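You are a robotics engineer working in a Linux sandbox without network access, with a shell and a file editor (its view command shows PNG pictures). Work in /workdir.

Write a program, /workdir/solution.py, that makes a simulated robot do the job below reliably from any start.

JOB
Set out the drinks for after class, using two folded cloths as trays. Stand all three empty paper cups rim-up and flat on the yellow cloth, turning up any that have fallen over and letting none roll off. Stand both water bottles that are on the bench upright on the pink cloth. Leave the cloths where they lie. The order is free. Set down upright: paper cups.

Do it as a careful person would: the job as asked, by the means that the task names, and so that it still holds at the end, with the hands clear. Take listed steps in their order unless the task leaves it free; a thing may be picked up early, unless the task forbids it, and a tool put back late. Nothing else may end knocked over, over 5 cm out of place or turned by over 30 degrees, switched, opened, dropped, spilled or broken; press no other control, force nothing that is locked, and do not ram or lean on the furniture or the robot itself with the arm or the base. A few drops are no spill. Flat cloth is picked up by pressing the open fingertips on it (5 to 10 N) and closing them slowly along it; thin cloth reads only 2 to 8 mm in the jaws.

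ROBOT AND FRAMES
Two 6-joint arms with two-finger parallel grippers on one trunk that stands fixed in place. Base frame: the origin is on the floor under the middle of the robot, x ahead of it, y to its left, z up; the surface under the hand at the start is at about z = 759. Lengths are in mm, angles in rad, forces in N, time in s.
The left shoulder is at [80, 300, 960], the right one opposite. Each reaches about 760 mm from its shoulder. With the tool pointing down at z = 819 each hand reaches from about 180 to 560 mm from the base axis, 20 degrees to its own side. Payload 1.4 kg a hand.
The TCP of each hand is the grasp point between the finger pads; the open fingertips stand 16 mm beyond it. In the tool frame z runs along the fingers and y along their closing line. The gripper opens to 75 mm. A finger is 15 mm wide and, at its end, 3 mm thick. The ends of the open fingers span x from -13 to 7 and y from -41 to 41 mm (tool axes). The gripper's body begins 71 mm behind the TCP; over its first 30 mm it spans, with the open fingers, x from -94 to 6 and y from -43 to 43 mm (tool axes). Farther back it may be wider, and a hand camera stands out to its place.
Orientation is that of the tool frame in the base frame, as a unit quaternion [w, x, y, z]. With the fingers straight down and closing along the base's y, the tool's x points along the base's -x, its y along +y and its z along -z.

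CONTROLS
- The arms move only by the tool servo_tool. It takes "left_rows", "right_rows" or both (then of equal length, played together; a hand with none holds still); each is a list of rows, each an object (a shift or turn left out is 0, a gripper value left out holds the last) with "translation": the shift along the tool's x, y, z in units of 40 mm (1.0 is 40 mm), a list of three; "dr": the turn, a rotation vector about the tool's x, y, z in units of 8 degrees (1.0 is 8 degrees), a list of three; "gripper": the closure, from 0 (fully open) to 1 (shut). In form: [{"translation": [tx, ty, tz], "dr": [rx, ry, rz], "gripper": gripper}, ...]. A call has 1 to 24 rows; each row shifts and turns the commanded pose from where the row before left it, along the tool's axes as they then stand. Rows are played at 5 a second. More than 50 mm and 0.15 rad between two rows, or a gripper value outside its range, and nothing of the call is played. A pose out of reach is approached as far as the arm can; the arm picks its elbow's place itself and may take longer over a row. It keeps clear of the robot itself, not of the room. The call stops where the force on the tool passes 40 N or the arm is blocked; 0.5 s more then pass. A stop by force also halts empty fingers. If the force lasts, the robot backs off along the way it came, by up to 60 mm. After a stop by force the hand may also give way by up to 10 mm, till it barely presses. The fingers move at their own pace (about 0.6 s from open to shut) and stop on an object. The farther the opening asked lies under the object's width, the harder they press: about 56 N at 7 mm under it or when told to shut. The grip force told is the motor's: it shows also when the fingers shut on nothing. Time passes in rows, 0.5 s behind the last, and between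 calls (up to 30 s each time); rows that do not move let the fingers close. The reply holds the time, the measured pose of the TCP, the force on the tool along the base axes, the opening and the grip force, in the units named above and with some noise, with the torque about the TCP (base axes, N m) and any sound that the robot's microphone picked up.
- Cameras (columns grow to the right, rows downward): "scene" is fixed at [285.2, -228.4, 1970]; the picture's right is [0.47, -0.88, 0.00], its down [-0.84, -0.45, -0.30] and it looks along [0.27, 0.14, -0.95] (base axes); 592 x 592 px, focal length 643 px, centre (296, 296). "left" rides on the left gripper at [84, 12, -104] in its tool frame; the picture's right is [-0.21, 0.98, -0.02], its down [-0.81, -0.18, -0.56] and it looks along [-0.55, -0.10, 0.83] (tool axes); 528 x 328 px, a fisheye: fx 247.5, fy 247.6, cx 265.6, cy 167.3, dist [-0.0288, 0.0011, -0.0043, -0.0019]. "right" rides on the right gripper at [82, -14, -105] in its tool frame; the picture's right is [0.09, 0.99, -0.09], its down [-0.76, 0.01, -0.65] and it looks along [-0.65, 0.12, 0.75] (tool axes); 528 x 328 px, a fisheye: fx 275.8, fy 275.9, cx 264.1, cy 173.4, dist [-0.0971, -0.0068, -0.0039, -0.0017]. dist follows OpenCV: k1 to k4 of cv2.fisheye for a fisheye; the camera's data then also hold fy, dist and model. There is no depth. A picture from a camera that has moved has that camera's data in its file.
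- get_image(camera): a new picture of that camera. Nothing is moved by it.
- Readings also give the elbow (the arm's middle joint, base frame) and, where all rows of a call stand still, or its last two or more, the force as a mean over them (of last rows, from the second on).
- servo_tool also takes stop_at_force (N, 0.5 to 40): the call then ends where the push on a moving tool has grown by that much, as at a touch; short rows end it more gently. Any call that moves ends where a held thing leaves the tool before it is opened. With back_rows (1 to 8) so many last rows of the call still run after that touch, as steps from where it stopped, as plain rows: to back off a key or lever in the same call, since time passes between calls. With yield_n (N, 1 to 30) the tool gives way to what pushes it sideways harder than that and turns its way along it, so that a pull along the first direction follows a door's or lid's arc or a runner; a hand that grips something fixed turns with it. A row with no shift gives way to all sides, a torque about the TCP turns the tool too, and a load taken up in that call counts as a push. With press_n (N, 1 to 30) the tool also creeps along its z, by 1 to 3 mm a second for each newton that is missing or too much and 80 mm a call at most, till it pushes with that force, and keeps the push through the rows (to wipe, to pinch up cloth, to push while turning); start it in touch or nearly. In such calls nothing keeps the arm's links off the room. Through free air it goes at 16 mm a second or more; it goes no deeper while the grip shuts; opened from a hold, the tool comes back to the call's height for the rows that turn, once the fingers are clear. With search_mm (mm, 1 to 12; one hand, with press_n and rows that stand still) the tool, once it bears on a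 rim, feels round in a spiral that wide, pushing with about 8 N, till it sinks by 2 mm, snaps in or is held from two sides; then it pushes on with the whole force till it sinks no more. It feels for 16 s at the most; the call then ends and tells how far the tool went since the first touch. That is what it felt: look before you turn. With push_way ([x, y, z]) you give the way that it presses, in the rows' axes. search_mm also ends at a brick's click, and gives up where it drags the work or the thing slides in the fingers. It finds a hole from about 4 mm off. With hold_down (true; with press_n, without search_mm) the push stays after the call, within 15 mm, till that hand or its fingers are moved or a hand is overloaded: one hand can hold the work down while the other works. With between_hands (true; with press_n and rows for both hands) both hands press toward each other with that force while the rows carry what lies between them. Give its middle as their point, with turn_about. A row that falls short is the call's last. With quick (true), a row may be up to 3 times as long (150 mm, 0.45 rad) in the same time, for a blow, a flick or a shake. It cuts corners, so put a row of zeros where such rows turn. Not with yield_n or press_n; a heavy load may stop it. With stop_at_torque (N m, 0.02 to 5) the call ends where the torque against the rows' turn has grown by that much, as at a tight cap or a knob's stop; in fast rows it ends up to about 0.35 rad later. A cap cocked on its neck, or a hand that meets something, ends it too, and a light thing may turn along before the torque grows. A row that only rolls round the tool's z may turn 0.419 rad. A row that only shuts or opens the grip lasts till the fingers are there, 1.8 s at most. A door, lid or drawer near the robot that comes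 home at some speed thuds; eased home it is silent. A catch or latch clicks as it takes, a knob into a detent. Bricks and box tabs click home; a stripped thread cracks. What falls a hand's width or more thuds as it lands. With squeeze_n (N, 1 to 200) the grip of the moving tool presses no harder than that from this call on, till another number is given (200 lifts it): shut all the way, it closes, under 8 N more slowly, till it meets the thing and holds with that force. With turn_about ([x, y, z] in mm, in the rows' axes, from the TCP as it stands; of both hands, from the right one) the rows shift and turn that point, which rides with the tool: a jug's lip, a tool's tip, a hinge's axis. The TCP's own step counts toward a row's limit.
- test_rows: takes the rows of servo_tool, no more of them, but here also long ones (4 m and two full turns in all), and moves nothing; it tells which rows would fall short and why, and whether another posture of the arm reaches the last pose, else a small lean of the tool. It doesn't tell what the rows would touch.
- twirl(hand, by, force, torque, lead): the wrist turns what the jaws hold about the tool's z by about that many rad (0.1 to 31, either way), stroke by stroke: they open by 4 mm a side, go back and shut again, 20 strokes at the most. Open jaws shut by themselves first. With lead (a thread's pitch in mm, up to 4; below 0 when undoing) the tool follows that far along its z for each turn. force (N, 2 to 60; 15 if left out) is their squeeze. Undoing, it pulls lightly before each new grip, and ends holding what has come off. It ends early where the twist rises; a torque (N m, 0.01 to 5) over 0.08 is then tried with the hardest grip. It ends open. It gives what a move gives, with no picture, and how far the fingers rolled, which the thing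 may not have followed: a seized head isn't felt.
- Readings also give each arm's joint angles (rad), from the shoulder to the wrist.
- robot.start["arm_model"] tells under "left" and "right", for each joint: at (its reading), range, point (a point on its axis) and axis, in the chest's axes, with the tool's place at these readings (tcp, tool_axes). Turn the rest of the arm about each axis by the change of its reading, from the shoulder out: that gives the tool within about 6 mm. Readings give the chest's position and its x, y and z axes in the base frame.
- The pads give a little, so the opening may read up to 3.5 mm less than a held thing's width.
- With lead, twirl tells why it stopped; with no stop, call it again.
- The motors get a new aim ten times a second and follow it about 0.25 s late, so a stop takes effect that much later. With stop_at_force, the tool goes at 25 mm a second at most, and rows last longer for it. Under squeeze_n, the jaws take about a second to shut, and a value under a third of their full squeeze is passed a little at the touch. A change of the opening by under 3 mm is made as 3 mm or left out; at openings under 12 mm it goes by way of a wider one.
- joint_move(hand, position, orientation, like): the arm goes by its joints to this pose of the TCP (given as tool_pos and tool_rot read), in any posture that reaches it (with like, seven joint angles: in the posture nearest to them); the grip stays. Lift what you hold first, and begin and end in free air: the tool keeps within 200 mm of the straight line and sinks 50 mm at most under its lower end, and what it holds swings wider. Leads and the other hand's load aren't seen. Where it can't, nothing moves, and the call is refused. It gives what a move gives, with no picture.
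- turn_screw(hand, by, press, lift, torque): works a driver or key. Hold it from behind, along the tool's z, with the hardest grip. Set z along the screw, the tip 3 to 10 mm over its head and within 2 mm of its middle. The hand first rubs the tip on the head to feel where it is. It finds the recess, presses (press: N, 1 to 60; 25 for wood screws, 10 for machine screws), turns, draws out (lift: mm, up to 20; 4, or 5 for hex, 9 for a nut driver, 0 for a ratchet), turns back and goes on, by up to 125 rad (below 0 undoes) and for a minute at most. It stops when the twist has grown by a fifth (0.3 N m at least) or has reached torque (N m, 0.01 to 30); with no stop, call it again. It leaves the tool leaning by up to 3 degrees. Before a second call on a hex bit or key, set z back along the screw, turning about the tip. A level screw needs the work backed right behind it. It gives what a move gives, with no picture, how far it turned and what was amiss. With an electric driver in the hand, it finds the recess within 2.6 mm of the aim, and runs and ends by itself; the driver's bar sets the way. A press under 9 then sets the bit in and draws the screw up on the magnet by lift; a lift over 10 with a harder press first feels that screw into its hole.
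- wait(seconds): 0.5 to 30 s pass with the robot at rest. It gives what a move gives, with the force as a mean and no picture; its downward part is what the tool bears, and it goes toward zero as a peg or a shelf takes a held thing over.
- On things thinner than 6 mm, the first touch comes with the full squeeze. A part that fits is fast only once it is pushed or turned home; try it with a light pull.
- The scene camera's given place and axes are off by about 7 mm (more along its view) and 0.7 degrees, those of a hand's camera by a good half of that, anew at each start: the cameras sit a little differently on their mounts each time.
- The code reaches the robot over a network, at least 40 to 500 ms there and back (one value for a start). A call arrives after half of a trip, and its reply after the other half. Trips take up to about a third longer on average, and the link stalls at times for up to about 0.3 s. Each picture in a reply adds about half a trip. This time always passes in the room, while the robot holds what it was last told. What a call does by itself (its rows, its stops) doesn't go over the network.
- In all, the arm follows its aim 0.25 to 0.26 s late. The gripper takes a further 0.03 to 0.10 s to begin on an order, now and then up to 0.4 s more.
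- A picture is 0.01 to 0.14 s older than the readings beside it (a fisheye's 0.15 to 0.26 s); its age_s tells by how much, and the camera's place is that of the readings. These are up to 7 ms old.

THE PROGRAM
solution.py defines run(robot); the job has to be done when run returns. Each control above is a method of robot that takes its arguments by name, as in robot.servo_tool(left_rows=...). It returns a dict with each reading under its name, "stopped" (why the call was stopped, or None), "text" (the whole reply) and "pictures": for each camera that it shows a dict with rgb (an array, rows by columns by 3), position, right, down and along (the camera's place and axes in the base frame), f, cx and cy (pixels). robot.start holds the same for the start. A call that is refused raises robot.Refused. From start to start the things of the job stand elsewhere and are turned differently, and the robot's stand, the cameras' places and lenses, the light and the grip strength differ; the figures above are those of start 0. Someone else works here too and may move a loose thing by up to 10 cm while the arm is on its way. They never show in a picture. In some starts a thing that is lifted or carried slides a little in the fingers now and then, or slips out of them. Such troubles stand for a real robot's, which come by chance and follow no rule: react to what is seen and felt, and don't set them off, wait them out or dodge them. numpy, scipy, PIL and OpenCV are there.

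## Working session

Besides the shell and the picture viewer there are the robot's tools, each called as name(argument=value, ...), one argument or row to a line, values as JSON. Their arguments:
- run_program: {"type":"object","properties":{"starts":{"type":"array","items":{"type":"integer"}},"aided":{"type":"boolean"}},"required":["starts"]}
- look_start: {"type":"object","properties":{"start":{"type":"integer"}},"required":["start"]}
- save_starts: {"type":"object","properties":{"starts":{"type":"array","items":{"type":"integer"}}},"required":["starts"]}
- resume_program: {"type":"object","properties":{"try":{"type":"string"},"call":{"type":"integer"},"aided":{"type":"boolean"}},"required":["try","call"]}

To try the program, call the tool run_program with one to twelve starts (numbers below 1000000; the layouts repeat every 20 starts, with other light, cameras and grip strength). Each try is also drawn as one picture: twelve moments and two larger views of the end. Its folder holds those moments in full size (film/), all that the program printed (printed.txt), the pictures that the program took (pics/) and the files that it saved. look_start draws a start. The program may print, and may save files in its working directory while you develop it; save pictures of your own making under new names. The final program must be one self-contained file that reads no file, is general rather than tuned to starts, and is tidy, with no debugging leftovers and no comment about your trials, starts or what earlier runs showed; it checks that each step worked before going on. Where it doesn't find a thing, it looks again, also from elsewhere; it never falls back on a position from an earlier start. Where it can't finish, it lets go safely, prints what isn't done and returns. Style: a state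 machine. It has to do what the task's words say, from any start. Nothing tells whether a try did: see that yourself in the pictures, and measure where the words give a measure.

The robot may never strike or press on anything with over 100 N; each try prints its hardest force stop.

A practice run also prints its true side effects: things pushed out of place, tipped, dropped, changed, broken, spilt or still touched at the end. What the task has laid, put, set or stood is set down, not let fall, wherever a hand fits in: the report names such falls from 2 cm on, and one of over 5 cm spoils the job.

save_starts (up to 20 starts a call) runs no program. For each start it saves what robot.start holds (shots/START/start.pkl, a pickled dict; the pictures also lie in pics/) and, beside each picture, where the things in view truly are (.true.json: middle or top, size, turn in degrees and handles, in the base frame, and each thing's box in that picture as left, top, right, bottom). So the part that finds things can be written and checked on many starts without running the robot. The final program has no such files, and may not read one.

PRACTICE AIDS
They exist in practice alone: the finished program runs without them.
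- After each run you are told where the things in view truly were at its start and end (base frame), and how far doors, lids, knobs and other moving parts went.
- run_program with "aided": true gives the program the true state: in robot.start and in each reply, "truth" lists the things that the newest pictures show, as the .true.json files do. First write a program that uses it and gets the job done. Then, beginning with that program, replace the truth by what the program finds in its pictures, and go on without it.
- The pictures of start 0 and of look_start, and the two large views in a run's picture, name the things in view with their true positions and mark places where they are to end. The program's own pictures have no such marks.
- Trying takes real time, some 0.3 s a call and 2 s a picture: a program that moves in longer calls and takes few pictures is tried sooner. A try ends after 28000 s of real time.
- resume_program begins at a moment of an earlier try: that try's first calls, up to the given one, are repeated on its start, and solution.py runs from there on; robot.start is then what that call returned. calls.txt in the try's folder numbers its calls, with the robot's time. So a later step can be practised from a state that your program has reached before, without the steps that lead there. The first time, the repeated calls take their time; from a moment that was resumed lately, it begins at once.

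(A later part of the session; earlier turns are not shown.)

```bash
cd /workdir && cat src/70_plan.py src/75_course.py
```

```text
# ---------------------------------------------------------------- planning

# A grip in a thing's axes: the tool's pose and the way out of it; the jaws' width for
# taking, holding and letting go; how far off the jaws may be; the squeeze; the
# greatest tilt of the thing that it bears; and its cost.
Grip = namedtuple("Grip", "name p R out opening width release leeway squeeze tilt cost")
Hold = namedtuple("Hold", "hand grip frame")
Transfer = namedtuple("Transfer", "thing goal pick place")

LIFT = 32.0
SLANT = 22 * DEG                     # between the tool's z and the way the fingers point
POINTING = turn(1, SLANT)[:, 2]
FINGERTIP = np.array([-1.0, 0.0, 16.0])


def pad_points():
    """Points all over the front part of a finger's pad."""
    z = np.arange(16, -40, -1.0)
    x = np.linspace(FINGER_EDGE, np.interp(-z, -FINGER[:, 0], FINGER[:, 1]), 20)
    return np.stack([x, 0 * x, z + 0 * x], -1).reshape(-1, 3)


def rim_grips(cup):
    """Pinches of the rim, one finger inside the cup."""
    grips, pad = [], pad_points()
    wall = turn(1, cup.taper)
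    for flip, lean in itertools.product((-1, 1), (-50, -42, -30, -15, 0, 15, 30, 42, 50)):
        R = turn(2, flip * np.pi / 2) @ turn(1, np.pi + lean * DEG - SLANT)
        along, high = (pad @ R.T)[:, 1:].T
        for depth in range(25, 9, -1):
            inside = along[high < high.min() + depth]
            if np.ptp(inside) < 38:
                break
        bow = np.ptp(inside) ** 2 / (8 * cup.size[2])
        p = [-bow / 2, -(inside.min() + inside.max()) / 2, -high.min() - depth]
        out = -wall @ R @ POINTING * (depth + 22) / np.cos(lean * DEG)
        grips.append(Grip("rim", [cup.size[2], 0, cup.height] + wall @ p, wall @ R, out,
                          24, 4, 18, 2.2, 20, np.pi, 0.5 * abs(lean / 50) ** 3))
    return grips


def foot_grips(cup):
    """Grips across the foot of a fallen cup. The last ones, for a far cup, barely span it."""
    grips, leans = [], np.outer([70, 90, 110, 55, 40, 20, 80, 100, 30], [1, -1]).ravel() * DEG
    for (depth, cost), lean in itertools.product(((9, 0.5), (1, 1.2), (-6, 2.4), (-11, 4)), leans):
        R = turn(1, lean - SLANT)
        tip = ([depth * np.sin(lean), 0, 7 + depth * np.cos(lean)] if depth > 5
               else [depth * np.sign(lean), 0, 11])
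        grips.append(Grip("foot", tip - R @ FINGERTIP, R, -45 * R @ POINTING,
                          JAW_MAX, 2 * cup.radii[0], JAW_MAX, 1.6, 8, np.pi, cost))
    return grips


def cap_grips(bottle):
    """Grips of the cap of a bottle that stands."""
    grips = []
    for lean in (-15, 0, 15, 30, 45, 60, 72):
        R = turn(1, np.pi - lean * DEG)
        grips.append(Grip("cap", 0.965 * bottle.height * UP + R @ [8, 0, 2], R,
                          45 * unit(0.6 * UP - R[:, 2]), 56, 2 * bottle.size[1], 56, 2.5, 200, 0.5,
                          0.5 * abs((lean - 20) / 50) ** 3))
    return grips


def body_grips(bottle):
    """Grips round a fallen bottle."""
    grips = []
    for lean in (50, 65, 80, 100, -80, -100, 115, 130, 150, 30, -30, -50, -65, -115, -130, -150):
        R = turn(1, np.pi - lean * DEG)
        grips.append(Grip("body", 0.5 * bottle.height * UP + R @ [6, 0, -2], R, -60 * R @ POINTING,
                          JAW_MAX, 2 * bottle.radii[0], JAW_MAX, 2.0, 25, np.pi, 1.0))
    return grips


# For each kind of thing: its usual grips, and the spare ones for when it has fallen.
GRIPS = {Cup: (rim_grips, foot_grips), Bottle: (cap_grips, body_grips)}


def tool_pose(thing, frame, grip):
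    """The tool's pose in a grip, `frame` being the thing's axes."""
    return thing.foot + frame @ grip.p, frame @ grip.R


def raised(hand, p, R):
    """The TCP's place after a lift; a stretched arm has to come back a little for it."""
    back = unit((arm_root(hand) - p) * [1, 1, 0])
    elbow = ik(hand, p + LIFT * UP, R)[..., 2:3]
    return p + LIFT * UP + back * np.interp(elbow, [0.25, 0.7], [12, 0])


def crowding(gap):
    return np.where(gap < 0, np.inf, 0.6 * np.exp(-np.maximum(gap, 0) / 9))


class Site:
    """A thing at a place, with every hold by which a hand can take or leave it there."""

    def __init__(self, thing, grips, room, vacant=True):
        self.thing, self.grips, self.vacant, self.gaps = thing, grips, vacant, {}
        frames = frame_along(thing.axis) @ turn(2, np.arange(0, 360, 15 if vacant else 5) * DEG)
        parts = []
        for h, hand in enumerate(HANDS):
            p, R = map(np.array, zip(*[tool_pose(thing, frames, grip) for grip in grips]))
            out = np.array([frames @ grip.out for grip in grips])
            q = ik(hand, np.stack([p, p + out, raised(hand, p, R)], 2), R[:, :, None])
            for g, grip in enumerate(grips):
                spins = np.flatnonzero((joint_room(q[g]).min(1) > -0.1) & (q[g, ..., 2].min(1) > 0.3)
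                                       & (thing.tilt <= grip.tilt))
                if not len(spins):
                    continue
                read = room.models[hand].readings(q[g, spins], rounds=2)
                slack = joint_room(read).min(1)
                centres, radii = room.balls(hand, q[g, spins], grip.opening)
                gaps = np.minimum(room.distance(hand, centres), centres[..., 2] - room.z + 2) - radii
                own = (thing.distance(centres[:, :2]) - radii)[..., radii > 16]
                costs = (grip.cost + crowding(gaps.min((1, 2))) + crowding(120 * slack)
                         + crowding(10 * own.min((1, 2)))
                         + 0.3 * np.clip(1.0 - read[:, 0, 2], 0, 1) + 0.03 * norm(read[:, 0, 4:]))
                keep = np.isfinite(costs)
                parts.append((np.full(keep.sum(), h * len(grips) + g), frames[spins[keep]],
                              costs[keep], centres[keep].astype(np.float32)))
                self.radii = radii
        self.keys, self.frames, self.costs, self.centres = (
            map(np.concatenate, zip(*parts)) if parts else np.zeros((4, 0), int))

    def costs_among(self, things):
        """The cost of each hold while these other things are there."""
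        costs = self.costs
        for other in things if len(costs) else ():
            if other not in self.gaps:
                gaps = (other.distance(self.centres) - self.radii).min((1, 2))
                self.gaps[other] = crowding(gaps) + self.hindrance(other)
            costs = costs + self.gaps[other]
        return costs

    def hindrance(self, other):
        """What it costs that the other thing stands in this one's place, or hangs over it."""
        shell = self.thing.shell(8, 24)
        if self.vacant:
            return np.inf if other.distance(shell).min() < 0.5 else 0.0
        overlap = -other.distance(shell + np.arange(0, 130, 20)[:, None, None] * UP).min()
        propped = other.lowest() > self.thing.lowest() + 25
        return 8.0 if overlap > (-4 if propped else 25) else 0.04 * max(overlap, 0)

    def best_by_grip(self, things):
        best = np.full(2 * len(self.grips), np.inf)
        np.minimum.at(best, self.keys, self.costs_among(things))
        return best

    def hold(self, key, things):
        best = np.argmin(np.where(self.keys == key, self.costs_among(things), np.inf))
        return Hold(HANDS[key // len(self.grips)], self.grips[key % len(self.grips)],
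                    self.frames[best])


def stands_on(thing, cloth):
    """Whether a thing stands flat on a cloth, its foot hardly over the edge."""
    return (thing.tilt < 4 * DEG and abs(thing.lowest() - cloth.z) < 10
            and cloth.inset(thing.foot)[0] > 0.7 * thing.radii[0])


def arrangements(model, cloth, fixed):
    """Sets of places on the cloth for the things that are to join the fixed ones, the best first."""
    foot, wide = model.radii[0], 2 * model.radii.max()
    taken = np.reshape([thing.foot[:2] for thing in fixed], (-1, 2))

    def margins(x):
        places = np.vstack([x.reshape(-1, 2), taken])
        gaps = [norm(a - b) - wide for i, a in enumerate(x.reshape(-1, 2)) for b in places[i + 1:]]
        return cloth.inset(x.reshape(-1, 2)) - foot, np.array(gaps)

    def strain(x):
        edges, gaps = margins(x)
        return np.logaddexp(0, np.r_[-edges / 5, (model.APART - gaps) / 5])

    found = []
    for angle in np.arange(12) * np.pi / 6 / model.COUNT if len(fixed) < model.COUNT else ():
        start = list(cloth.middle + 55 * (ring(model.COUNT) @ turn(2, angle))[:, :2])
        for place in taken:
            start.pop(np.argmin(norm(start - place)))
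        fit = least_squares(strain, np.ravel(start), diff_step=1e-3, x_scale=5.0, max_nfev=40)
        edges, gaps = margins(fit.x)
        if edges.min() > -0.22 * foot and gaps.min() > model.APART / 2 - 2:
            found.append((fit.cost, fit.x.reshape(-1, 2)))
    distinct = []
    for cost, places in sorted(found, key=lambda entry: entry[0]):
        if all(norm(places[:, None] - other).min(1).max() > 22 for _, other in distinct):
            distinct.append((cost, places))
    return [(0.3 * cost, [model.resting(xy, UP, cloth.z) for xy in places])
            for cost, places in distinct[:4]] if len(fixed) < model.COUNT else [(0.0, [])]


def stop_places(room, things, model, axes, count):
    """Poses on the bare bench between the arms in which a thing may be left on its way."""
    spots = level_grid((320, -300), (700, 310), 15.0, room.z).reshape(-1, 3)
    places = []
    for axis in axes:
        body = model.resting(np.zeros(2), axis, 0)
        lying = abs(axis[2]) < 0.9
        heights = np.linspace(0.1, 0.85, 4) * body.height
        along = spots[:, None] + body.foot + heights[:, None] * axis
        need = body.radius(heights) + (15 if lying else 10)
        bare = (room.clutter.bare_around(along) - need).min(1)
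        free = np.min([np.full(len(spots), 30)]
                      + [(thing.distance(along) - need).min(1) for thing in things], 0)
        merit = np.minimum(bare, 20) + free - 0.25 * norm(spots[:, :2] - [470, 0])
        merit[bare < 0] = -np.inf
        for _ in range(count):
            if np.isfinite(merit.max()):
                spot = spots[np.argmax(merit)]
                merit[norm(spots - spot) < (110 if lying else 65)] = -np.inf
                places.append(model.resting(spot[:2], axis, room.z))
    return places


class Planner:
    """Finds the order, the hands, the grips and the stops on the way.

    A thorough one also lays fallen things down elsewhere to get a better hold of them.
    After failures, the grips' costs are shuffled so that others get their turn.
    """

    LEFT_OUT = 30.0

    def __init__(self, room, things, thorough, failures):
        self.room, self.things = room, things
        self.stops, self.layouts, self.settled, self.starts = {}, {}, [], []
        chance = np.random.RandomState(failures)
        for kind in GRIPS:
            alike = [thing for thing in things if type(thing) is kind]
            fixed, layouts = self.settle(alike, room.cloths[kind.CLOTH])
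            self.settled += fixed
            if len(fixed) == len(alike):
                continue
            model = alike[0]
            grips, places = GRIPS[kind][0](model), stop_places(room, things, model, [UP], 9)
            fallen = [thing for thing in alike if thing.tilt > 0.5]
            if thorough and fallen:
                grips += self.spare_grips(fallen)
                places += stop_places(room, things, model, model.lying_axes(12), 6)
            grips = [grip._replace(cost=grip.cost + chance.uniform(0, min(0.4 * failures, 2)))
                     for grip in grips]
            self.stops[kind] = [Site(place, grips, room) for place in places]
            self.layouts[kind] = [(cost, [Site(slot, grips, room) for slot in slots])
                                  for cost, slots in layouts]
            self.starts += [Site(thing, grips, room, vacant=False)
                            for thing in alike if thing not in fixed]

    @staticmethod
    def settle(alike, cloth):
        """The things that may stay on the cloth, and the arrangements for the rest."""
        standing = [thing for thing in alike if stands_on(thing, cloth)]
        for count in range(len(standing), -1, -1) if alike else ():
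            for fixed in itertools.combinations(standing, count):
                layouts = arrangements(alike[0], cloth, fixed)
                if layouts:
                    return fixed, layouts
        return (), [(0.0, [])]

    def spare_grips(self, fallen):
        """The firmest of the spare grips, and those that suit the fallen things best."""
        grips, chosen = GRIPS[type(fallen[0])][1](fallen[0]), set(range(6))
        for thing in fallen:
            site = Site(thing, grips, self.room, vacant=False)
            for among in ([], [other for other in self.things if other is not thing]):
                costs = site.best_by_grip(among)
                chosen |= {key % len(grips) for key in np.argsort(costs)[:6] if costs[key] < np.inf}
        return [grips[k] for k in sorted(chosen)]

    def routes(self, start, goals, others):
        """For each goal: the cost of getting there, and the first transfer's site and grip."""
        sites = goals + self.stops[type(start.thing)]
        holds = np.array([site.best_by_grip(others) for site in sites])
        first = 1 + start.best_by_grip(others) + holds
        cost, via = first.min(1), np.arange(len(sites))
        hops = 1 + (holds[len(goals):, None] + holds).min(2)
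        for _ in range(2 if len(hops) else 0):
            onward = cost[len(goals):, None] + hops
            better = onward.min(0) < cost
            via = np.where(better, via[len(goals) + onward.argmin(0)], via)
            cost = np.minimum(cost, onward.min(0))
        return [(cost[k], sites[via[k]], first[via[k]].argmin()) for k in range(len(goals))]

    def search(self, starts, slots, placed, memo):
        """The least cost of bringing the things at `starts` to `slots`, and the first step."""
        if (starts, slots) not in memo:
            best = self.LEFT_OUT * len(starts), None
            for start in starts:
                rest = tuple(site for site in starts if site is not start)
                others = placed + [site.thing for site in rest]
                goals = [slot for slot in slots if type(slot.thing) is type(start.thing)]
                for goal, (cost, site, key) in zip(goals, goals and self.routes(start, goals, others)):
                    if cost < best[0]:
                        cost += self.search(rest, tuple(slot for slot in slots if slot is not goal),
                                            placed + [goal.thing], memo)[0]
                        if cost < best[0]:
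                            best = cost, (start, site, key, others)
            memo[starts, slots] = best
        return memo[starts, slots]

    def cheapest(self):
        """Tries the arrangements on one cloth after the other."""
        chosen = {kind: layouts[0] for kind, layouts in self.layouts.items()}
        best = (np.inf if chosen else 0.0), None
        for kind in self.layouts:
            for layout in self.layouts[kind]:
                trial = {**chosen, kind: layout}
                slots = tuple(slot for _, slots in trial.values() for slot in slots)
                cost, step = self.search(tuple(self.starts), slots, self.settled, {})
                cost += sum(cost for cost, _ in trial.values())
                if cost < best[0]:
                    best, chosen = (cost, step), trial
        return best


def next_transfer(room, things, failures):
    """The first transfer of the best plan, or None if nothing more can be done."""
    for thorough in (False, True):
        cost, step = Planner(room, things, thorough, failures).cheapest()
        if cost < Planner.LEFT_OUT:
            break
    DEVLOG['cost'] = cost  #DEV
    if step is None:
        return None
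    start, site, key, others = step
    return Transfer(start.thing, site.thing, start.hold(key, others), site.hold(key, others))
class Vicinity:
    """Where a thing that has gone astray may be. It is kept out of as far as possible."""

    def __init__(self, middle, top):
        self.middle, self.top = middle[:2], top

    def distance(self, points):
        out = np.maximum(norm(points[..., :2] - self.middle) - 140, points[..., 2] - self.top)
        return 8 + np.maximum(out, out / 25)


class Course:
    """Finds ways among the things for one arm and what it holds, in true joint angles."""

    LEVERS = np.array([480, 480, 380, 230, 190, 110.0])

    def __init__(self, room, hand, things, width, held, droop):
        self.room, self.hand, self.things = room, hand, things
        self.width, self.held, self.droop = width, held, droop

    def gaps(self, q, only=None):
        """How near each posture comes to anything, or to only one thing."""
        centres, radii = self.room.balls(self.hand, q, self.width)
        if only:
            return (only.distance(centres) - radii).min(1)
        if self.held:
            p, R = fk(self.hand, q)
            shell = p[:, None] + self.held.shell(7, 14) @ transposed(R)
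            shell -= np.clip(shell[..., 2:] - self.room.z - LIFT, 0, self.droop) * UP
            centres, radii = np.hstack([centres, shell]), np.r_[radii, np.zeros(shell.shape[1])]
        distances = [self.room.distance(self.hand, centres), centres[..., 2] - self.room.z]
        return (np.min(distances + [thing.distance(centres) for thing in self.things], 0)
                - radii).min(1)

    def toll(self, q):
        """The cost per mm of passing through postures: high near things, or with a load tipped."""
        gaps = self.gaps(q)
        toll = 1 + (30 / (np.maximum(gaps, 0) + 4)) ** 2 + 150 * np.maximum(-gaps, 0)
        if self.held and self.held.HEAVY:
            toll += 60 * (1 - (fk(self.hand, q)[1] @ self.held.axis)[:, 2])
        return toll

    def steps(self, a, b):
        return np.linspace(a, b, 3 + int(norm((b - a) * self.LEVERS) / 18))[1:]

    def waypoints(self, start, goal, count):
        """Postures above and beside the two ends and the line between them."""
        chance = np.random.RandomState(count)
        share = np.clip(chance.uniform(-0.5, 1.5, (count, 1)), 0, 1)
        p, R = fk(self.hand, start + share * (goal - start))
        if self.held and self.held.HEAVY and (R[0] @ self.held.axis)[2] > 0.7:
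            R = np.array([swing(one @ self.held.axis, UP) @ one for one in R])
        far = chance.uniform(20, 400, (count, 1))
        back = unit((arm_root(self.hand) - p) * [1, 1, 0])
        aside = unit(chance.normal(size=(count, 3)) + (UP + 0.3 * back) * (1 + far / 120))
        q = ik(self.hand, p + aside * far, R)
        errors = self.room.models[self.hand].joint_errors(np.clip(q, Q_MIN, Q_MAX))
        return np.clip(q - errors, Q_MIN, Q_MAX) + errors

    def way(self, start, goal):
        """The cheapest way found by a lazy roadmap search, in short steps, and if it is free."""
        least = min(0.0, *self.gaps(np.array([start, goal]))) - 1.5
        for count in (110, 300):
            nodes = np.vstack([start, goal, self.waypoints(start, goal, count)])
            tolls = self.toll(nodes)
            useful = (tolls < 15) | (np.arange(len(nodes)) < 2)
            nodes, tolls = nodes[useful], np.minimum(tolls[useful], 30)
            lengths = norm((nodes[:, None] - nodes) * self.LEVERS)
            costs = 1.3 * lengths + 30 + 12 * (tolls[:, None] + tolls - 2)
            tried, best = set(), (np.inf, None)
            for _ in range(2 * count):
                bound, before = dijkstra(costs, indices=1, return_predecessors=True)
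                if best[0] < 1.15 * bound[0]:
                    break
                route = [0]
                while route[-1] != 1:
                    route.append(before[route[-1]])
                legs = list(zip(route, route[1:]))
                for i, j in set(legs) - tried:
                    toll = self.toll(self.steps(nodes[i], nodes[j])[:-1]).mean()
                    costs[i, j] = costs[j, i] = max(30 + lengths[i, j] * toll, costs[i, j])
                    tried |= {(i, j), (j, i)}
                best = min(best, (sum(costs[leg] for leg in legs), legs))
            way = np.vstack([self.steps(nodes[i], nodes[j]) for i, j in best[1]])
            log('   way', len(tried) // 2, len(best[1]), best[0], self.gaps(way)[[0, -1]], self.gaps(way).min())  #DEV
            if self.gaps(way).min() > least:
                return way, True
        return way, False
```

```bash
cd /workdir && cat src/50_things.py src/60_room.py
```

```text
# ------------------------------------------------------------------ things

def evidence(rest, **by_colour):
    """A table of how much each colour speaks for a surface."""
    names = dict(dark=DARK, white=WHITE, kraft=KRAFT, blue=BLUE, motley=MOTLEY)
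    table = np.full(8, float(rest))
    table[HIDDEN] = 0.0
    for name, value in by_colour.items():
        table[names[name]] = value
    return table


class Body:
    """A solid of revolution, from the middle of its foot along its axis."""

    def __init__(self, foot, axis, size):
        self.foot, self.axis, self.size = np.array(foot, float), unit(axis), np.array(size, float)
        self.heights, self.radii = self.profile(self.size)
        self.height = self.heights[-1]
        self.middle = self.foot + self.axis * self.height / 2
        self.tilt = angle_between(self.axis, UP)

    def moved(self, foot, axis):
        return type(self)(foot, axis, self.size)

    def carried(self, p, R):
        return self.moved(p + R @ self.foot, R @ self.axis)

    def plausible(self):
        return np.all(np.abs(self.size - self.SIZE) < 2.2 * np.array(self.SIZE_SPREAD))

    def radius(self, height):
        return np.interp(height, self.heights, self.radii)

    def lowest(self):
        return self.foot[2] + np.min(self.heights * self.axis[2] - self.radii * norm(self.axis[:2]))

    def highest(self):
        return self.foot[2] + np.max(self.heights * self.axis[2] + self.radii * norm(self.axis[:2]))

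    def resting(self, xy, axis, z):
        """The same thing with its middle over xy, touching height z."""
        body = self.moved(np.r_[xy, 0] - axis * self.height / 2, axis)
        return body.moved(body.foot + UP * (z - body.lowest()), axis)

    def lying_axes(self, count):
        return ring(count) * np.cos(self.taper) + UP * np.sin(self.taper)

    def cylindrical(self, points):
        offset = points - self.foot
        height = offset @ self.axis
        return height, np.sqrt(np.maximum(np.sum(offset * offset, -1) - height * height, 0))

    def distance(self, points):
        height, out = self.cylindrical(points)
        side, end = out - self.radius(height), np.maximum(-height, height - self.height)
        return np.where((side > 0) & (end > 0), np.hypot(side, end), np.maximum(side, end))

    def shell(self, levels=5, count=12):
        """Points on rings round the outside."""
        heights = np.linspace(0, self.height, levels)[:, None, None]
        around = ring(count) @ frame_along(self.axis).T
        return (self.foot + heights * self.axis + self.radius(heights) * around).reshape(-1, 3)

    def likeness(self, views, shifts=np.zeros((1, 3))):
        """For each shift: how well the colours fit (up to 1), and how much of it is in sight."""
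        around = ring(12) @ frame_along(self.axis).T
        points, normals, tables = [], [], []
        for height, radius, facing, table in self.skin():
            points.append(self.foot + height * self.axis + radius * around)
            normals.append(facing * self.axis + (facing == 0) * around)
            tables += [table] * len(around)
        points, normals, tables = np.vstack(points), np.vstack(normals), np.array(tables)
        points, gained, seen = points + shifts[:, None], 0.0, 0.0
        for view in views:
            sight = view.p - points
            far = norm(sight)
            weight = (np.clip(3 * np.sum(sight * normals, -1) / far - 0.6, 0, 1)
                      * np.minimum(view.f[0] / far / 0.7, 1))
            colours = view.at(view.colours, view.project(points))
            gained += np.sum(weight * tables[np.arange(len(tables)), colours], -1)
            seen += np.sum(weight * tables.max(1) * (colours != HIDDEN), -1)
        full = 0.3 * tables.max(1).sum()
        return gained / (seen + 1e-6), seen / full

    def outline(self, view):
        """Edges to be seen: mark, direction from the axis, tangent, outward way and kind."""
        marks, sight = self.marks(self.size), view.p - self.foot
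        level = sight @ self.axis
        toward = unit(sight - level * self.axis)
        across, far = np.cross(self.axis, toward), max(sight @ toward, 1e-6)
        around = ring(28) @ np.array([toward, across, self.axis])
        edges = []
        for mark, (role, kind) in enumerate(self.ROLES):
            height, radius = marks[mark]
            grazing = (radius + np.tan(self.taper) * (level - height)) / far
            if role == "flank":
                for side in (-1, 1) if abs(grazing) < 0.97 else ():
                    out = grazing * toward + side * np.sqrt(1 - grazing ** 2) * across
                    edges.append((mark, out, self.axis + np.tan(self.taper) * out, out, kind))
                continue
            way = 1 if role in ("top", "band top") else -1
            if role.startswith("band"):
                shown = around @ toward > grazing + 0.35
            else:
                shown = (around @ toward > grazing) != (way * (level - height) > 0)
            for out, tangent in zip(around[shown], np.cross(self.axis, around[shown])):
                outward = way * self.axis + (0 if role.startswith("band") else out)
                edges.append((mark, out, tangent, outward, kind))
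        return [np.array(column) for column in zip(*edges)]

    def edge_points(self, marks, outs):
        heights, radii = self.marks(self.size)[marks].T
        outs = unit(outs - np.outer(outs @ self.axis, self.axis))
        return self.foot + heights[:, None] * self.axis + radii[:, None] * outs

    def find_edges(self, view, reach, others):
        """The planes through the camera on which edges are seen, near where they should be."""
        marks, outs, tangents, outward, kinds = self.outline(view)
        points = self.edge_points(marks, outs)
        uv, scale = view.project(points), view.f[0] / norm(points - view.p)
        along = unit(view.project(points + tangents) - uv)
        normal = along[:, ::-1] * [1, -1]
        normal *= np.sign(np.sum((view.project(points + outward) - uv) * normal, 1))[:, None]
        steps = np.linspace(-1, 1, 25)
        span = np.maximum(reach * scale, 2.5)
        line = uv[:, None] + (span[:, None] * steps)[..., None] * normal[:, None]
        half = (np.maximum(span / 12, 1.2)[:, None] * normal)[:, None]
        change = 0.0
        for aside, side in itertools.product((-2, 0, 2), (-1, 1)):
            spots = line + side * half + (aside * scale[:, None] * along)[:, None]
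            change += side / 3 * cv2.remap(view.tone, spots.astype(np.float32), None,
                                           cv2.INTER_LINEAR)
        strength = np.where(kinds[:, None] == 0, norm(change), kinds[:, None] * change[..., 1])
        clear = view.at(view.clear, line) > 0
        rows = np.arange(len(uv))
        best = np.argmax((clear * strength * np.exp(-0.7 * steps ** 2))[:, 1:-1], 1) + 1
        before, peak, after = (strength[rows, best + k] for k in (-1, 0, 1))
        offset = steps[best] + np.clip(vertex(before, peak, after), -1, 1) / 12
        found = uv + (span * offset)[:, None] * normal
        planes = unit(np.cross(view.rays(found), view.rays(found + along)))
        shown = clear[:, 9:16].all(1) & clear[rows, best - 1] & clear[rows, best + 1]
        ray = points[:, None] + unit(view.p - points)[:, None] * np.arange(10, 290, 18)[:, None]
        for other in others:
            shown &= other.distance(ray).min(1) > 2
        sureness = np.clip(peak / 0.2 - 0.3, 0, 1) * (peak >= 0.9 * np.maximum(before, after))
        columns = marks, outs, planes, planes @ view.p, sureness, np.hypot(0.7, 0.6 / scale)
        return [column[shown] for column in columns]

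    def in_sight(self, views, others):
        edges = sum(len(self.find_edges(view, 3.5, others)[0]) for view in views)
        return edges >= 30 and self.likeness(views)[1][0] > 0.25

    def fitted(self, views, others=(), ground=None, resize=False, slack=(20.0, 0.3),
               reaches=(11, 6, 3.5)):
        """The thing moved onto the edges in the views, and the share of its edges that fit."""
        sideways = frame_along(self.axis)[:, :2]
        spread = np.r_[[slack[0]] * 3, [slack[1]] * 2, self.SIZE_SPREAD if resize else []]

        def varied(x):
            x = x * spread
            axis = unit(self.axis + sideways @ x[3:5])
            return type(self)(self.middle + x[:3] - axis * self.height / 2, axis,
                              self.size + x[5:] if resize else self.size)

        def misses(x):
            body = varied(x)
            return np.r_[(np.sum(body.edge_points(marks, outs) * planes, 1) - levels) / blur,
                         0.0 if ground is None else 4 * (body.lowest() - ground)]

        x = np.zeros(len(spread))
        for reach in reaches:
            found = [varied(x).find_edges(view, reach, others) for view in views]
            marks, outs, planes, levels, sureness, blur = map(np.concatenate, zip(*found))
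            if len(marks) < 8:
                return self, 0.0
            start, first = x, misses(x)
            J = np.column_stack([misses(x + step) - first for step in 1e-3 * np.eye(len(x))]) * 1e3
            for scale in np.geomspace(reach, reach / 2.5, 6):
                miss = first + J @ (x - start)
                weight = np.r_[sureness / (1 + (miss[:-1] / scale) ** 2) ** 2, 1] / 8
                x = x - np.linalg.solve(J.T * weight @ J + np.eye(len(x)), J.T @ (weight * miss) + x)
        return varied(x), float(np.sum(sureness * (np.abs(miss[:-1]) < 1.6)) / (len(marks) + 5))


class Cup(Body):
    """Size: height, radius at the foot and at the mouth, and the sleeve's ends as shares."""

    NAME, CLOTH, COUNT, APART, HEAVY, KEY = "cup", YELLOW, 3, 8.0, False, 0.5
    SIZE, SIZE_SPREAD, LIP = (112, 30, 44, 0.2, 0.79), (10, 4, 4, 0.03, 0.03), 1.5
    ROLES = ([("foot", 0), ("top", 0), ("band foot", -1), ("band top", -1)]
             + [("flank", 0)] * 8)

    @property
    def taper(self):
        return np.arctan((self.size[2] - self.size[1]) / self.size[0])

    def profile(self, size):
        return np.array([0, size[0]]), np.array([size[1], size[2] + self.LIP])

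    def wall(self, height):
        return self.size[1] + height * np.tan(self.taper)

    def marks(self, size):
        heights = size[0] * np.r_[0, 1, size[3:5], np.linspace(0.08, 0.9, 8)]
        return np.column_stack([heights, self.wall(heights) + self.LIP * (heights == size[0])])

    def skin(self):
        white, kraft = evidence(-0.6, white=1, dark=-0.4), evidence(-0.8, kraft=1.5, motley=0.3)
        shaded = evidence(-0.6, white=0.5, dark=0, kraft=0, motley=0)
        inside = evidence(-0.6, white=0.5, dark=-0.4)
        bands = (0.1, shaded), (0.3, kraft), (0.69, kraft), (0.9, white)
        return ([(share * self.height, self.wall(share * self.height), 0, table)
                 for share, table in bands]
                + [(self.height, 0.8 * self.size[2], 1, inside), (0, 0.7 * self.size[1], -1, inside)])

    def resting_axes(self):
        return [UP, -UP, *self.lying_axes(24)]

    def key_share(self, views, points):
        sleeve, cup = colour_shares(views, points, [KRAFT, MOTLEY], [KRAFT, MOTLEY, WHITE])
        return 4 * sleeve * cup


class Bottle(Body):
    """Size: height, and the radius of the cap."""

    NAME, CLOTH, COUNT, APART, HEAVY, KEY = "bottle", PINK, 2, 22.0, True, 0.96
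    SIZE, SIZE_SPREAD = (216, 15.7), (8, 1)
    ROLES = [("top", 0)] + [("flank", 0)] * 7
    taper = 0.0

    def profile(self, size):
        return (size[0] * np.array([0, 0.625, 0.86, 1]),
                size[1] * np.array([2.05, 2.05, 1, 1]))

    def marks(self, size):
        heights = size[0] * np.array([1, 0.985, 0.96, 0.935, 0.47, 0.42, 0.37, 0.32])
        return np.column_stack([heights, self.radius(heights)])

    def skin(self):
        cap, label = evidence(-0.8, blue=1, white=-0.2), evidence(-0.3, white=0.6, blue=0.6)
        height, radius = self.size
        return [(height, 0.5 * radius, 1, cap), (0.96 * height, 0.8 * radius, 0, cap),
                (0.41 * height, 1.9 * radius, 0, label),
                (0.97 * height, 2.4 * radius, 1, evidence(0, blue=-1))]

    def resting_axes(self):
        return [UP, *self.lying_axes(48)]

    def key_share(self, views, points):
        return colour_shares(views, points, [BLUE])[0]


def colour_shares(views, points, *groups):
    """For each group of colours, how often the points show one of them."""
    tables = np.array([np.isin(np.arange(8), group) for group in (*groups, range(1, 8))])
    counts = 0.0
    for view in views:
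        weight = np.minimum(view.f[0] / norm(points - view.p), 1.0) ** 2
        counts += weight * tables[:, view.at(view.colours, view.project(points))]
    return counts[:-1] / (counts[-1] + 0.3)


def level_grid(low, high, step, z):
    x, y = np.meshgrid(np.arange(low[0], high[0], step), np.arange(low[1], high[1], step))
    return np.dstack([x, y, np.full(x.shape, float(z))])


WORK_AREA = np.array([220.0, -680.0]), np.array([960.0, 680.0])


def guess_poses(model, views, ground, others, propped):
    """Rough poses at which the colours fit, the best first: (score, thing, shift)."""
    grid = level_grid(*WORK_AREA, 8.0, 0).reshape(-1, 3)
    grid[:, 2] = ground(grid)

    def best_spots(levels, most):
        points = np.vstack([grid + level * UP for level in levels])
        for other in others:
            points = points[other.distance(points) > 12]
        share = model.key_share(views, points)
        return points[np.argsort(-share)[:min(most, np.sum(share > 0.3))]]

    guesses, spots = [], {}
    for axis in sphere(70) if propped else model.resting_axes():
        body = model.resting(np.zeros(2), axis, 0)
        key = body.foot + body.KEY * body.height * axis
        levels = tuple(range(30, 240, 14)) if propped else (round(key[2]),)
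        if levels not in spots:
            spots[levels] = best_spots(levels, 500)
        shifts = spots[levels] - key
        shifts = shifts[shifts[:, 2] > ground(shifts + key) - 10]
        likeness, seen = body.likeness(views, shifts)
        guesses += [(score, body, shift)
                    for score, shift in zip(likeness * seen / (seen + 1), shifts) if score > 0.15]
    return sorted(guesses, key=lambda guess: -guess[0])


def find_bodies(model, views, ground, others, resize=False):
    """The things like `model` that the views show besides the others, the surest first.

    `ground` gives the height of what a thing would rest on at a place."""
    found, missing = [], model.COUNT - sum(type(other) is type(model) for other in others)
    for propped in (False, True):
        if len(found) == missing:
            break
        guesses = guess_poses(model, views, ground, [*found, *others], propped)
        for _ in range(model.COUNT + 4):
            if not guesses or len(found) == missing:
                break
            spot = guesses[0][1].middle + guesses[0][2]
            rivals = []
            for _, body, shift in guesses:
                if (len(rivals) < 4 and norm(body.middle + shift - spot) < 25
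                        and all(body.axis @ rival.axis < 0.8 for rival in rivals)):
                    rivals.append(body.moved(body.foot + shift, body.axis))
            fits = [body.fitted(views, [*found, *others], None if propped else body.lowest(), resize,
                                reaches=(14, 9, 6, 3.5)) for body in rivals]
            merits = [body.plausible() * share * body.likeness(views)[0][0] for body, share in fits]
            body = fits[np.argmax(merits)][0]
            log('   guess', body.NAME, propped, guesses[0][0], np.array(merits), fits[np.argmax(merits)][1], body.middle, body.tilt / DEG, body.size)  #DEV
            if max(merits) > 0.2 and all(other.distance(body.middle) > 10
                                         for other in [*found, *others]):
                found.append(body)
            guesses = [(score, rough, shift) for score, rough, shift in guesses
                       if norm(rough.middle + shift - spot) > 25
                       and all(other.distance(rough.middle + shift) > 20 for other in found)]
    return found
# ------------------------------------------------------------ surroundings

class Cloth:
    """A folded cloth: the height of its top, and how far inside its outline a place lies."""

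    CELL, HALF = 1.5, 150.0

    def __init__(self, colour, views, around, bench_z):
        self.colour = colour
        self.z = self.top(views, around, bench_z)
        points = level_grid(around - self.HALF, around + self.HALF, self.CELL, self.z)
        cloth, bench = colour_shares(views, points, [colour], [DARK])
        _, blob, stats, _ = cv2.connectedComponentsWithStats(
            ((cloth > 2.5 * bench) & (cloth > 0.15)).astype(np.uint8))
        stats[0] = 0
        inside = ndimage.binary_fill_holes(blob == np.argmax(stats[:, 4]))
        self.inset_map = self.CELL * (ndimage.distance_transform_edt(inside)
                                      - ndimage.distance_transform_edt(~inside))
        self.middle, self.angle = points[inside].mean(0)[:2], 0.0
        self.corner = around - self.HALF - self.middle

    @classmethod
    def find(cls, colour, views, bench_z):
        points = level_grid(*WORK_AREA, 8.0, bench_z + 10)
        share = ndimage.uniform_filter(colour_shares(views, points, [colour])[0], 19)
        if share.max() < 0.3:
            return None
        return cls(colour, views, points.reshape(-1, 3)[np.argmax(share), :2], bench_z)

    def top(self, views, around, bench_z):
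        """The height at which the views agree best on the cloth's pattern."""
        levels, agreement = bench_z + np.arange(2, 34, 1.5), []
        for z in levels:
            points, patterns = level_grid(around - 45, around + 45, self.CELL, z), []
            for view in views:
                uv = view.project(points).astype(np.float32)
                shown = cv2.erode((view.at(view.colours, uv) == self.colour).astype(np.uint8),
                                  np.ones((9, 9), np.uint8))
                grey = cv2.remap(view.grey, uv, None, cv2.INTER_LINEAR).astype(np.float32) + 1
                patterns.append(shown * (cv2.GaussianBlur(grey, (0, 0), 1)
                                         / cv2.GaussianBlur(grey, (0, 0), 3) - 1))
            agreement.append(np.sum(np.sum(patterns, 0) ** 2) - np.sum(np.square(patterns)))
        best = np.argmax(agreement[1:-1]) + 1
        return levels[best] + 1.5 * np.clip(vertex(*agreement[best - 1:best + 2]), -1, 1)

    def inset(self, points):
        own = (np.atleast_2d(points)[..., :2] - self.middle) @ turn(2, self.angle)[:2, :2]
        cells = np.moveaxis((own - self.corner) / self.CELL, -1, 0)
        return ndimage.map_coordinates(self.inset_map, cells[::-1], order=1, mode="nearest")

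    def followed(self, views):
        """The cloth where the views show it now: itself, unless it has been moved."""
        step, half, reach = 3.0, 120, 111
        points = level_grid(self.middle - half - reach, self.middle + half + reach, step, self.z)
        shown = np.subtract(*colour_shares(views, points, [self.colour], [DARK])).astype(np.float32)
        near = level_grid(self.middle - half, self.middle + half, step, self.z)
        best, most = self, shown[self.inset(points) > 0].sum() + 900 / step ** 2
        for angle in np.arange(-90, 90, 3) * DEG:
            other = copy.copy(self)
            other.angle += angle
            fit = cv2.matchTemplate(shown, (other.inset(near) > 0).astype(np.float32), cv2.TM_CCORR)
            _, score, _, cell = cv2.minMaxLoc(fit)
            if score > most:
                other.middle = self.middle + step * np.array(cell) - reach
                best, most = other, score
        if best is not self: log('   CLOTH MOVED', self.colour, best.middle - self.middle, (best.angle - self.angle) / DEG)  #DEV
        return best


class Clutter:
    """All else on the bench: the space that no picture shows to be empty."""

    LOW, HIGH, CELL, TALLEST = np.array([100.0, -820.0]), np.array([1060.0, 820.0]), 10.0, 200.0
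    SURVEYED, OVERHANG = 690.0, 40.0

    def __init__(self, views, bench, cloths, things):
        self.z = bench.z
        floor = level_grid(self.LOW, self.HIGH, self.CELL, bench.z)
        points = np.array([floor + h * UP for h in np.arange(0, self.TALLEST, self.CELL)])
        fine = level_grid(self.LOW, self.HIGH, self.CELL / 4, bench.z + 6)
        solid, empty, littered, bare = 0, 0, 0, 0
        for view in views:
            known = np.zeros(view.grey.shape, np.uint8)
            for thing in things:
                view.hull(known, thing.shell(6, 16))
            unknown = (cv2.dilate(known, np.ones((7, 7), np.uint8)) == 0) & (view.clear > 0)
            other = ~np.isin(view.colours, [HIDDEN, DARK, YELLOW, PINK])
            uv = view.project(points)
            solid += view.at(other & unknown, uv).astype(np.int8)
            empty += view.at(~other & unknown, uv).astype(np.int8)
            _, blob, stats, _ = cv2.connectedComponentsWithStats(other.astype(np.uint8))
            litter = other & (stats[:, 2:4].max(1) > 9)[blob]
            litter = cv2.dilate(litter.astype(np.uint8), np.ones((7, 7), np.uint8)) > 0
            uv, sharp = view.project(fine), norm(fine - view.p) < 2.6 * view.f[0]
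            littered += sharp * view.at(litter & unknown, uv).astype(int)
            bare += sharp * view.at(~litter & unknown & (view.colours == DARK), uv).astype(int)
        taken = (solid >= 3) & (empty <= 0.15 * solid)
        footprint = ndimage.binary_opening(taken[1] & taken[2] | taken[3] & taken[4])
        taken[4:] &= ndimage.distance_transform_edt(~footprint) * self.CELL <= self.OVERHANG
        parts, _ = ndimage.label(taken, np.ones((3, 3, 3)))
        taken &= np.isin(parts, parts[:3][taken[:3]])
        taken[:2] = False
        taken |= np.abs(points[..., 1]) > self.SURVEYED
        self.taken = taken  #DEV
        self.gaps = self.CELL * (ndimage.distance_transform_edt(
            np.pad(~taken, [(0, 8), (0, 0), (0, 0)], constant_values=True)) - 0.5)
        free = ~ndimage.binary_opening(littered > 0.6 * bare, np.ones((3, 3))) & bench.proven(fine)
        for cloth in cloths:
            free &= cloth.inset(fine) < -5
        self.bare = self.CELL / 4 * ndimage.distance_transform_edt(free)

    def distance(self, points):
        cells = (points - np.r_[self.LOW, self.z]) / self.CELL
        return ndimage.map_coordinates(self.gaps, np.moveaxis(cells, -1, 0)[::-1], order=1,
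                                       mode="nearest")

    def bare_around(self, points):
        """How far the bench is bare round these places."""
        cells = (points[..., :2] - self.LOW) / (self.CELL / 4)
        return ndimage.map_coordinates(self.bare, np.moveaxis(cells, -1, 0)[::-1], order=1)


class Room:
    """What stays put, and how near an arm comes to it and to the loose things."""

    def __init__(self, models, z, cloths):
        self.models, self.z, self.cloths, self.clutter = models, z, cloths, None

    def ground(self, points):
        """The height of what lies under these places."""
        heights = np.full(len(points), self.z)
        for cloth in self.cloths.values():
            heights[cloth.inset(points) > 0] = cloth.z
        return heights

    def balls(self, hand, q, width):
        """Balls round the arm at true joint angles, least margins included; the arm's come last."""
        places, axes = links(hand, q)
        fingers = [[x, side * (width + thick) / 2, z, thick / 2 + 3]
                   for z, edge, thick in FINGER[:-1] for side in (-1, 1)
                   for x in np.linspace(FINGER_EDGE - thick / 3, edge + thick / 3, 2 + int(-edge / 19))]
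        tool = np.vstack([fingers, hand_balls(self.models[hand].mount[0]) + [0, 0, 0, 5]])
        centres, radii = arm_balls(places)
        return (np.concatenate([places[-1][..., None, :] + tool[:, :3] @ transposed(axes[-1]),
                                centres], -2), np.r_[tool[:, 3], radii + 8])

    def distance(self, hand, points):
        """From the clutter, the cloths, the trunk and the other arm at its rest."""
        x, y, z = np.moveaxis(points, -1, 0)
        gaps = [self.clutter.distance(points), np.maximum(x - 190, SIDE[hand] * y - 100),
                np.maximum(x - 400, SIDE[hand] * y + 220)]
        for cloth in self.cloths.values():
            gaps.append(np.maximum(z - cloth.z, -cloth.inset(points)))
        return np.min(gaps, 0)
```

```bash
cd /workdir && cat dev/alarm1.py dev/devlib.py dev/tail_job.py dev/sum.py dev/ed.py dev/looks.py
```

```text
import sys,glob; sys.path.insert(0,'/workdir/dev')
from cal1 import *
DEVLOG['quiet']=True
for d in sorted(sum([glob.glob('/workdir/runs/'+a) for a in sys.argv[1:]],[])):
    J=revive(d); job=object.__new__(Job); job.room=J['room']; job.wary=True; out=[]; N=0; t0=time.time()
    for n,state,thing,seen,things,views,truth,tool in J['pics']:
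        if state in('stock','let_go'): continue
        job.things=things; job.doubts=[]; job.tool=lambda:tool; job.held=job.in_hand(seen) if state in('lift','carry','recover') else None; N+=1
        job.check_room(views)
        for v in job.doubts:
            t=[t for t in things if norm(t.middle[:2]-v.middle)<1]
            s=t and job.find_again(t[0],views)
            out.append('%d%s:%s%s%s'%(n,state[:4],t[0].NAME[0] if t else 'CLOTH',v.middle.round().astype(int),round(float(norm(s.middle-t[0].middle))) if s else '?'))
    print(d[-8:],N,'%.1fs'%((time.time()-t0)/N),*out)
# ---- dev helpers
import pickle, time as _time
np.set_printoptions(suppress=True, linewidth=200, precision=2)
DEVLOG = {'f': None, 'rec': [], 'pics': [], 't': 0, 'quiet': False}
def log(*a):
    if DEVLOG['quiet']: return
    print(f"[{DEVLOG['t']:.0f}]", *[np.round(x, 2) if isinstance(x, (float, np.floating)) else x for x in a], file=DEVLOG['f'], flush=True)
def trace(kind, arm, x):
    if kind == 'servo':
        DEVLOG['t'] = x['time_s']
        extra = [l for l in x['text'].split('\n') if not l.startswith(('left_', 'right_', 'time_s', 'chest', 'head pan', 'stops so')) and 'joints allow' not in l]
        if extra or x['stopped']: log('  reply:', x['stopped'], extra)
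        DEVLOG['rec'].append((kind, arm.hand, x['time_s'], arm.aim.copy(), arm.q.copy(), arm.way.copy(), arm.load, arm.force, arm.width, x[arm.hand + '_grip_force']))
    else:
        DEVLOG['rec'].append((kind, arm.hand, DEVLOG['t'], np.array(x), arm.q.copy()))
def truths(name):
    return [t for t in DEVLOG.get('truth') or [] if t['name'].endswith(name)]
def watch(job, state):
    DEVLOG['state'] = state.__name__
    if DEVLOG.get('limit') and job.transfers >= DEVLOG['limit'] and state.__name__ in ('plan', 'survey'): raise SystemExit
def keep(job, thing, seen, views):
    if len(views) > 4 or DEVLOG['f'] is None: return
    T = truths(thing.NAME)
    if T:
        t = min(T, key=lambda t: norm(seen.middle - t['centre']))
        if norm(seen.middle - t['centre']) < 70: log('      vs truth', seen.middle - t['centre'], 'tilt', t['tilt'], t['foot_top_z'], t['centre'])
    if DEVLOG.get('last') is views: return
    DEVLOG['last'] = views
    n = DEVLOG['n'] = DEVLOG.get('n', 0) + 1
    tiles = []
    views = views[::-1]
    for v in views:
        im = cv2.resize(v.rgb[..., ::-1], None, fx=2, fy=2)
        for b, c in ((thing, (0, 0, 255)), (seen, (0, 255, 0))):
            o = b.outline(v)
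            for uv in v.project(b.edge_points(o[0], o[1])): cv2.circle(im, tuple(np.clip(uv * 2 + .5, -999, 9999).astype(int).tolist()), 1, c, -1)
        if v is views[0] and v.camera != 'scene': tiles.append(cv2.resize(im, (644, 400), interpolation=cv2.INTER_AREA))
        else: tiles.append(cv2.getRectSubPix(im, (330, 400), tuple(np.clip(v.project(seen.middle) * 2, 0, np.array(im.shape[1::-1]) - 1).tolist())))
    cv2.imwrite('look%02d_%s.jpg' % (n, DEVLOG['state']), np.hstack(tiles)); log('      look', n)
    DEVLOG['pics'].append((n, DEVLOG['state'], thing, seen, list(job.things), [slim(v) for v in views], DEVLOG.get('truth'), job.tool()))
def slim(v):
    import copy
    v = copy.copy(v); v.tone = None; return v
def snap(job, tag):
    if not DEVLOG.get('snap'): return
    DEVLOG['truth'] = None
    T = [job.robot.get_image(camera=c)['pictures'][c]['rgb'][..., ::-1] for c in (job.arm.hand, OTHER[job.arm.hand])]
    n = DEVLOG['n'] = DEVLOG.get('n', 0) + 1
    cv2.imwrite('look%02d_%s.jpg' % (n, tag), np.hstack(T))
    T = truths(job.transfer.thing.NAME); p = job.tool()[0]
    if T:
        t = min(T, key=lambda t: norm((job.held.carried(*job.tool()).middle if job.held else job.transfer.thing.middle) - t['centre'])); log('      snap', n, tag, t['centre'], t['tilt'], t['foot_top_z'], 'w', job.arm.width)
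class Spy:
    def __init__(self, robot): self.r = robot
    def __getattr__(self, k): return getattr(self.r, k)
    def wait(self, **k):
        DEVLOG['truth'] = None; return self.r.wait(**k)
    def get_image(self, **k):
        r = self.r.get_image(**k); DEVLOG['truth'] = (DEVLOG.get('truth') or []) + (r.get('truth') or []); return r
def revive(d):
    import gzip
    def back(o):
        if isinstance(o, dict): return {k: back(v) for k, v in o.items()}
        if isinstance(o, list): return [back(v) for v in o]
        if isinstance(o, tuple):
            if o[0] == '__S': return Stance(*o[1])
            x = object.__new__(globals()[o[1]]); x.__dict__.update(back(o[2])); return x
        return o
    J = back(pickle.load(gzip.open(d + '/job.pkl.gz')))
    for e in J['pics']:
        for v in e[5]: v.classify(J['greys'][v.camera], J['room'].z)
    return J
def stock(job, views):
    log('   STOCK', [(t.NAME[0], *np.round(t.middle).astype(int).tolist(), round(t.tilt / DEG)) for t in job.things])
    if DEVLOG.get('stock'): DEVLOG['pics'].append((-job.surveys, 'stock', None, None, list(job.things), [slim(v) for v in views], None, None))
def final(job):
    if job.room: print('END', [(t.NAME[0], round(t.tilt / DEG, 1), round(float(job.room.cloths[t.CLOTH].inset(t.foot)[0] - t.radii[0]))) for t in job.things])
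def run(robot):
    import traceback
    DEVLOG['f']=open('log.txt','w'); DEVLOG.update(OPTS); t0=_time.time(); c0=_time.process_time()
    job=Job(Spy(robot))
    try: job.run()
    except SystemExit: pass
    except Exception: traceback.print_exc(); log(traceback.format_exc())
    print('transfers',job.transfers,'surveys',job.surveys,'stops',job.stops,'real %.0f cpu %.0f'%(_time.time()-t0,_time.process_time()-c0))
    out=dict(pics=DEVLOG['pics'],rec=DEVLOG['rec'],room=job.room,bench=job.eyes.bench,things=job.things,greys=job.eyes.greys,lead={h:a.lead for h,a in job.arms.items()})
    def plain(o):
        if isinstance(o,dict): return {k:plain(v) for k,v in o.items()}
        if isinstance(o,Stance): return ('__S',tuple(o))
        if isinstance(o,(list,tuple)): return [plain(v) for v in o]
        if isinstance(o,(Body,View,Room,Clutter,Cloth,Bench,ArmModel)): return ('__O',type(o).__name__,plain(o.__dict__))
        return o
    import gzip
    pickle.dump(plain(out),gzip.open('job.pkl.gz','wb',compresslevel=1))
import sys,glob,re
import numpy as np
for d in sorted(sum([glob.glob('/workdir/runs/'+a) for a in sys.argv[1:]],[]),key=lambda s:(s.split('_')[0],int(s.split('start')[1]))):
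    print('##',d.split('/')[-1]); st=''; L=open(d+'/log.txt').read().split('\n'); hot=False
    for i,l in enumerate(L):
        l=re.sub(r' +',' ',l).replace('[ ','[')
        if 'reply: None' in l and ('head pan' in l or 'stops so' in l) or 'NOT LOC' in l: continue
        if '== ' in l:
            st=l.split('== ')[1]
            if st in('survey','recover','retire') : print(l)
        elif 'TRANSFER' in l: print(re.sub(r'(\d\d+)\.\d+',r'\1',l).split(' z in')[0].replace('TRANSFER','T').replace('[0. 0. 1.]','up'))
        elif 'again' in l:
            v=np.array(re.search(r'again \w+ \[(.*?)\]',l)[1].split(),float); r=l.split(']')[2].split(); sh=float(r[-3]); 
            hot=np.linalg.norm(v)>7 or float(r[0])>6 or sh<.45
            if hot: print(l.replace('again',st),end=' ')
            if hot and not any(k in L[i+1] for k in('vs truth','look')): print()
        elif 'vs truth' in l:
            v=np.array(re.search(r'truth \[(.*?)\]',l)[1].split(),float)
            if hot or np.linalg.norm(v)>5: print(st,'ERR',v.round(),'tilt',l.split('tilt ')[1].split()[0],end=' '); hot=True
        elif 'look ' in l:
            if hot: print(l.split(']')[1])
            hot=False
        elif any(k in l for k in('reply','NOT','CLOTH','Trace','Error','cost inf','refused','NOTE')): print(l[:170])
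def ed(f,*pairs):
    import glob
    f=glob.glob('/workdir/src/%s*'%f)[0] if f[0].isdigit() else f
    s=open(f).read()
    for a,b in zip(pairs[::2],pairs[1::2]):
        if isinstance(a,tuple):
            i=s.index(a[0]); j=s.index(a[1],i+1) if a[1] else len(s); s=s[:i]+b+s[j:]
        else:
            assert s.count(a)==1,(s.count(a),a); s=s.replace(a,b)
    open(f,'w').write(s)
import sys,glob,cv2,numpy as np
d=sorted(glob.glob('/workdir/runs/%s'%sys.argv[1]))[-1]; T=[]
for n in sys.argv[2:]:
    f=glob.glob(d+'/look%02d_*'%int(n))[0]; im=cv2.imread(f); im=cv2.resize(im,(1304,round(im.shape[0]*1304/im.shape[1]))); cv2.putText(im,f.split('/')[-1],(5,15),0,.5,(0,255,255)); T.append(im)
cv2.imwrite('/workdir/my/a.png',np.vstack(T))
```

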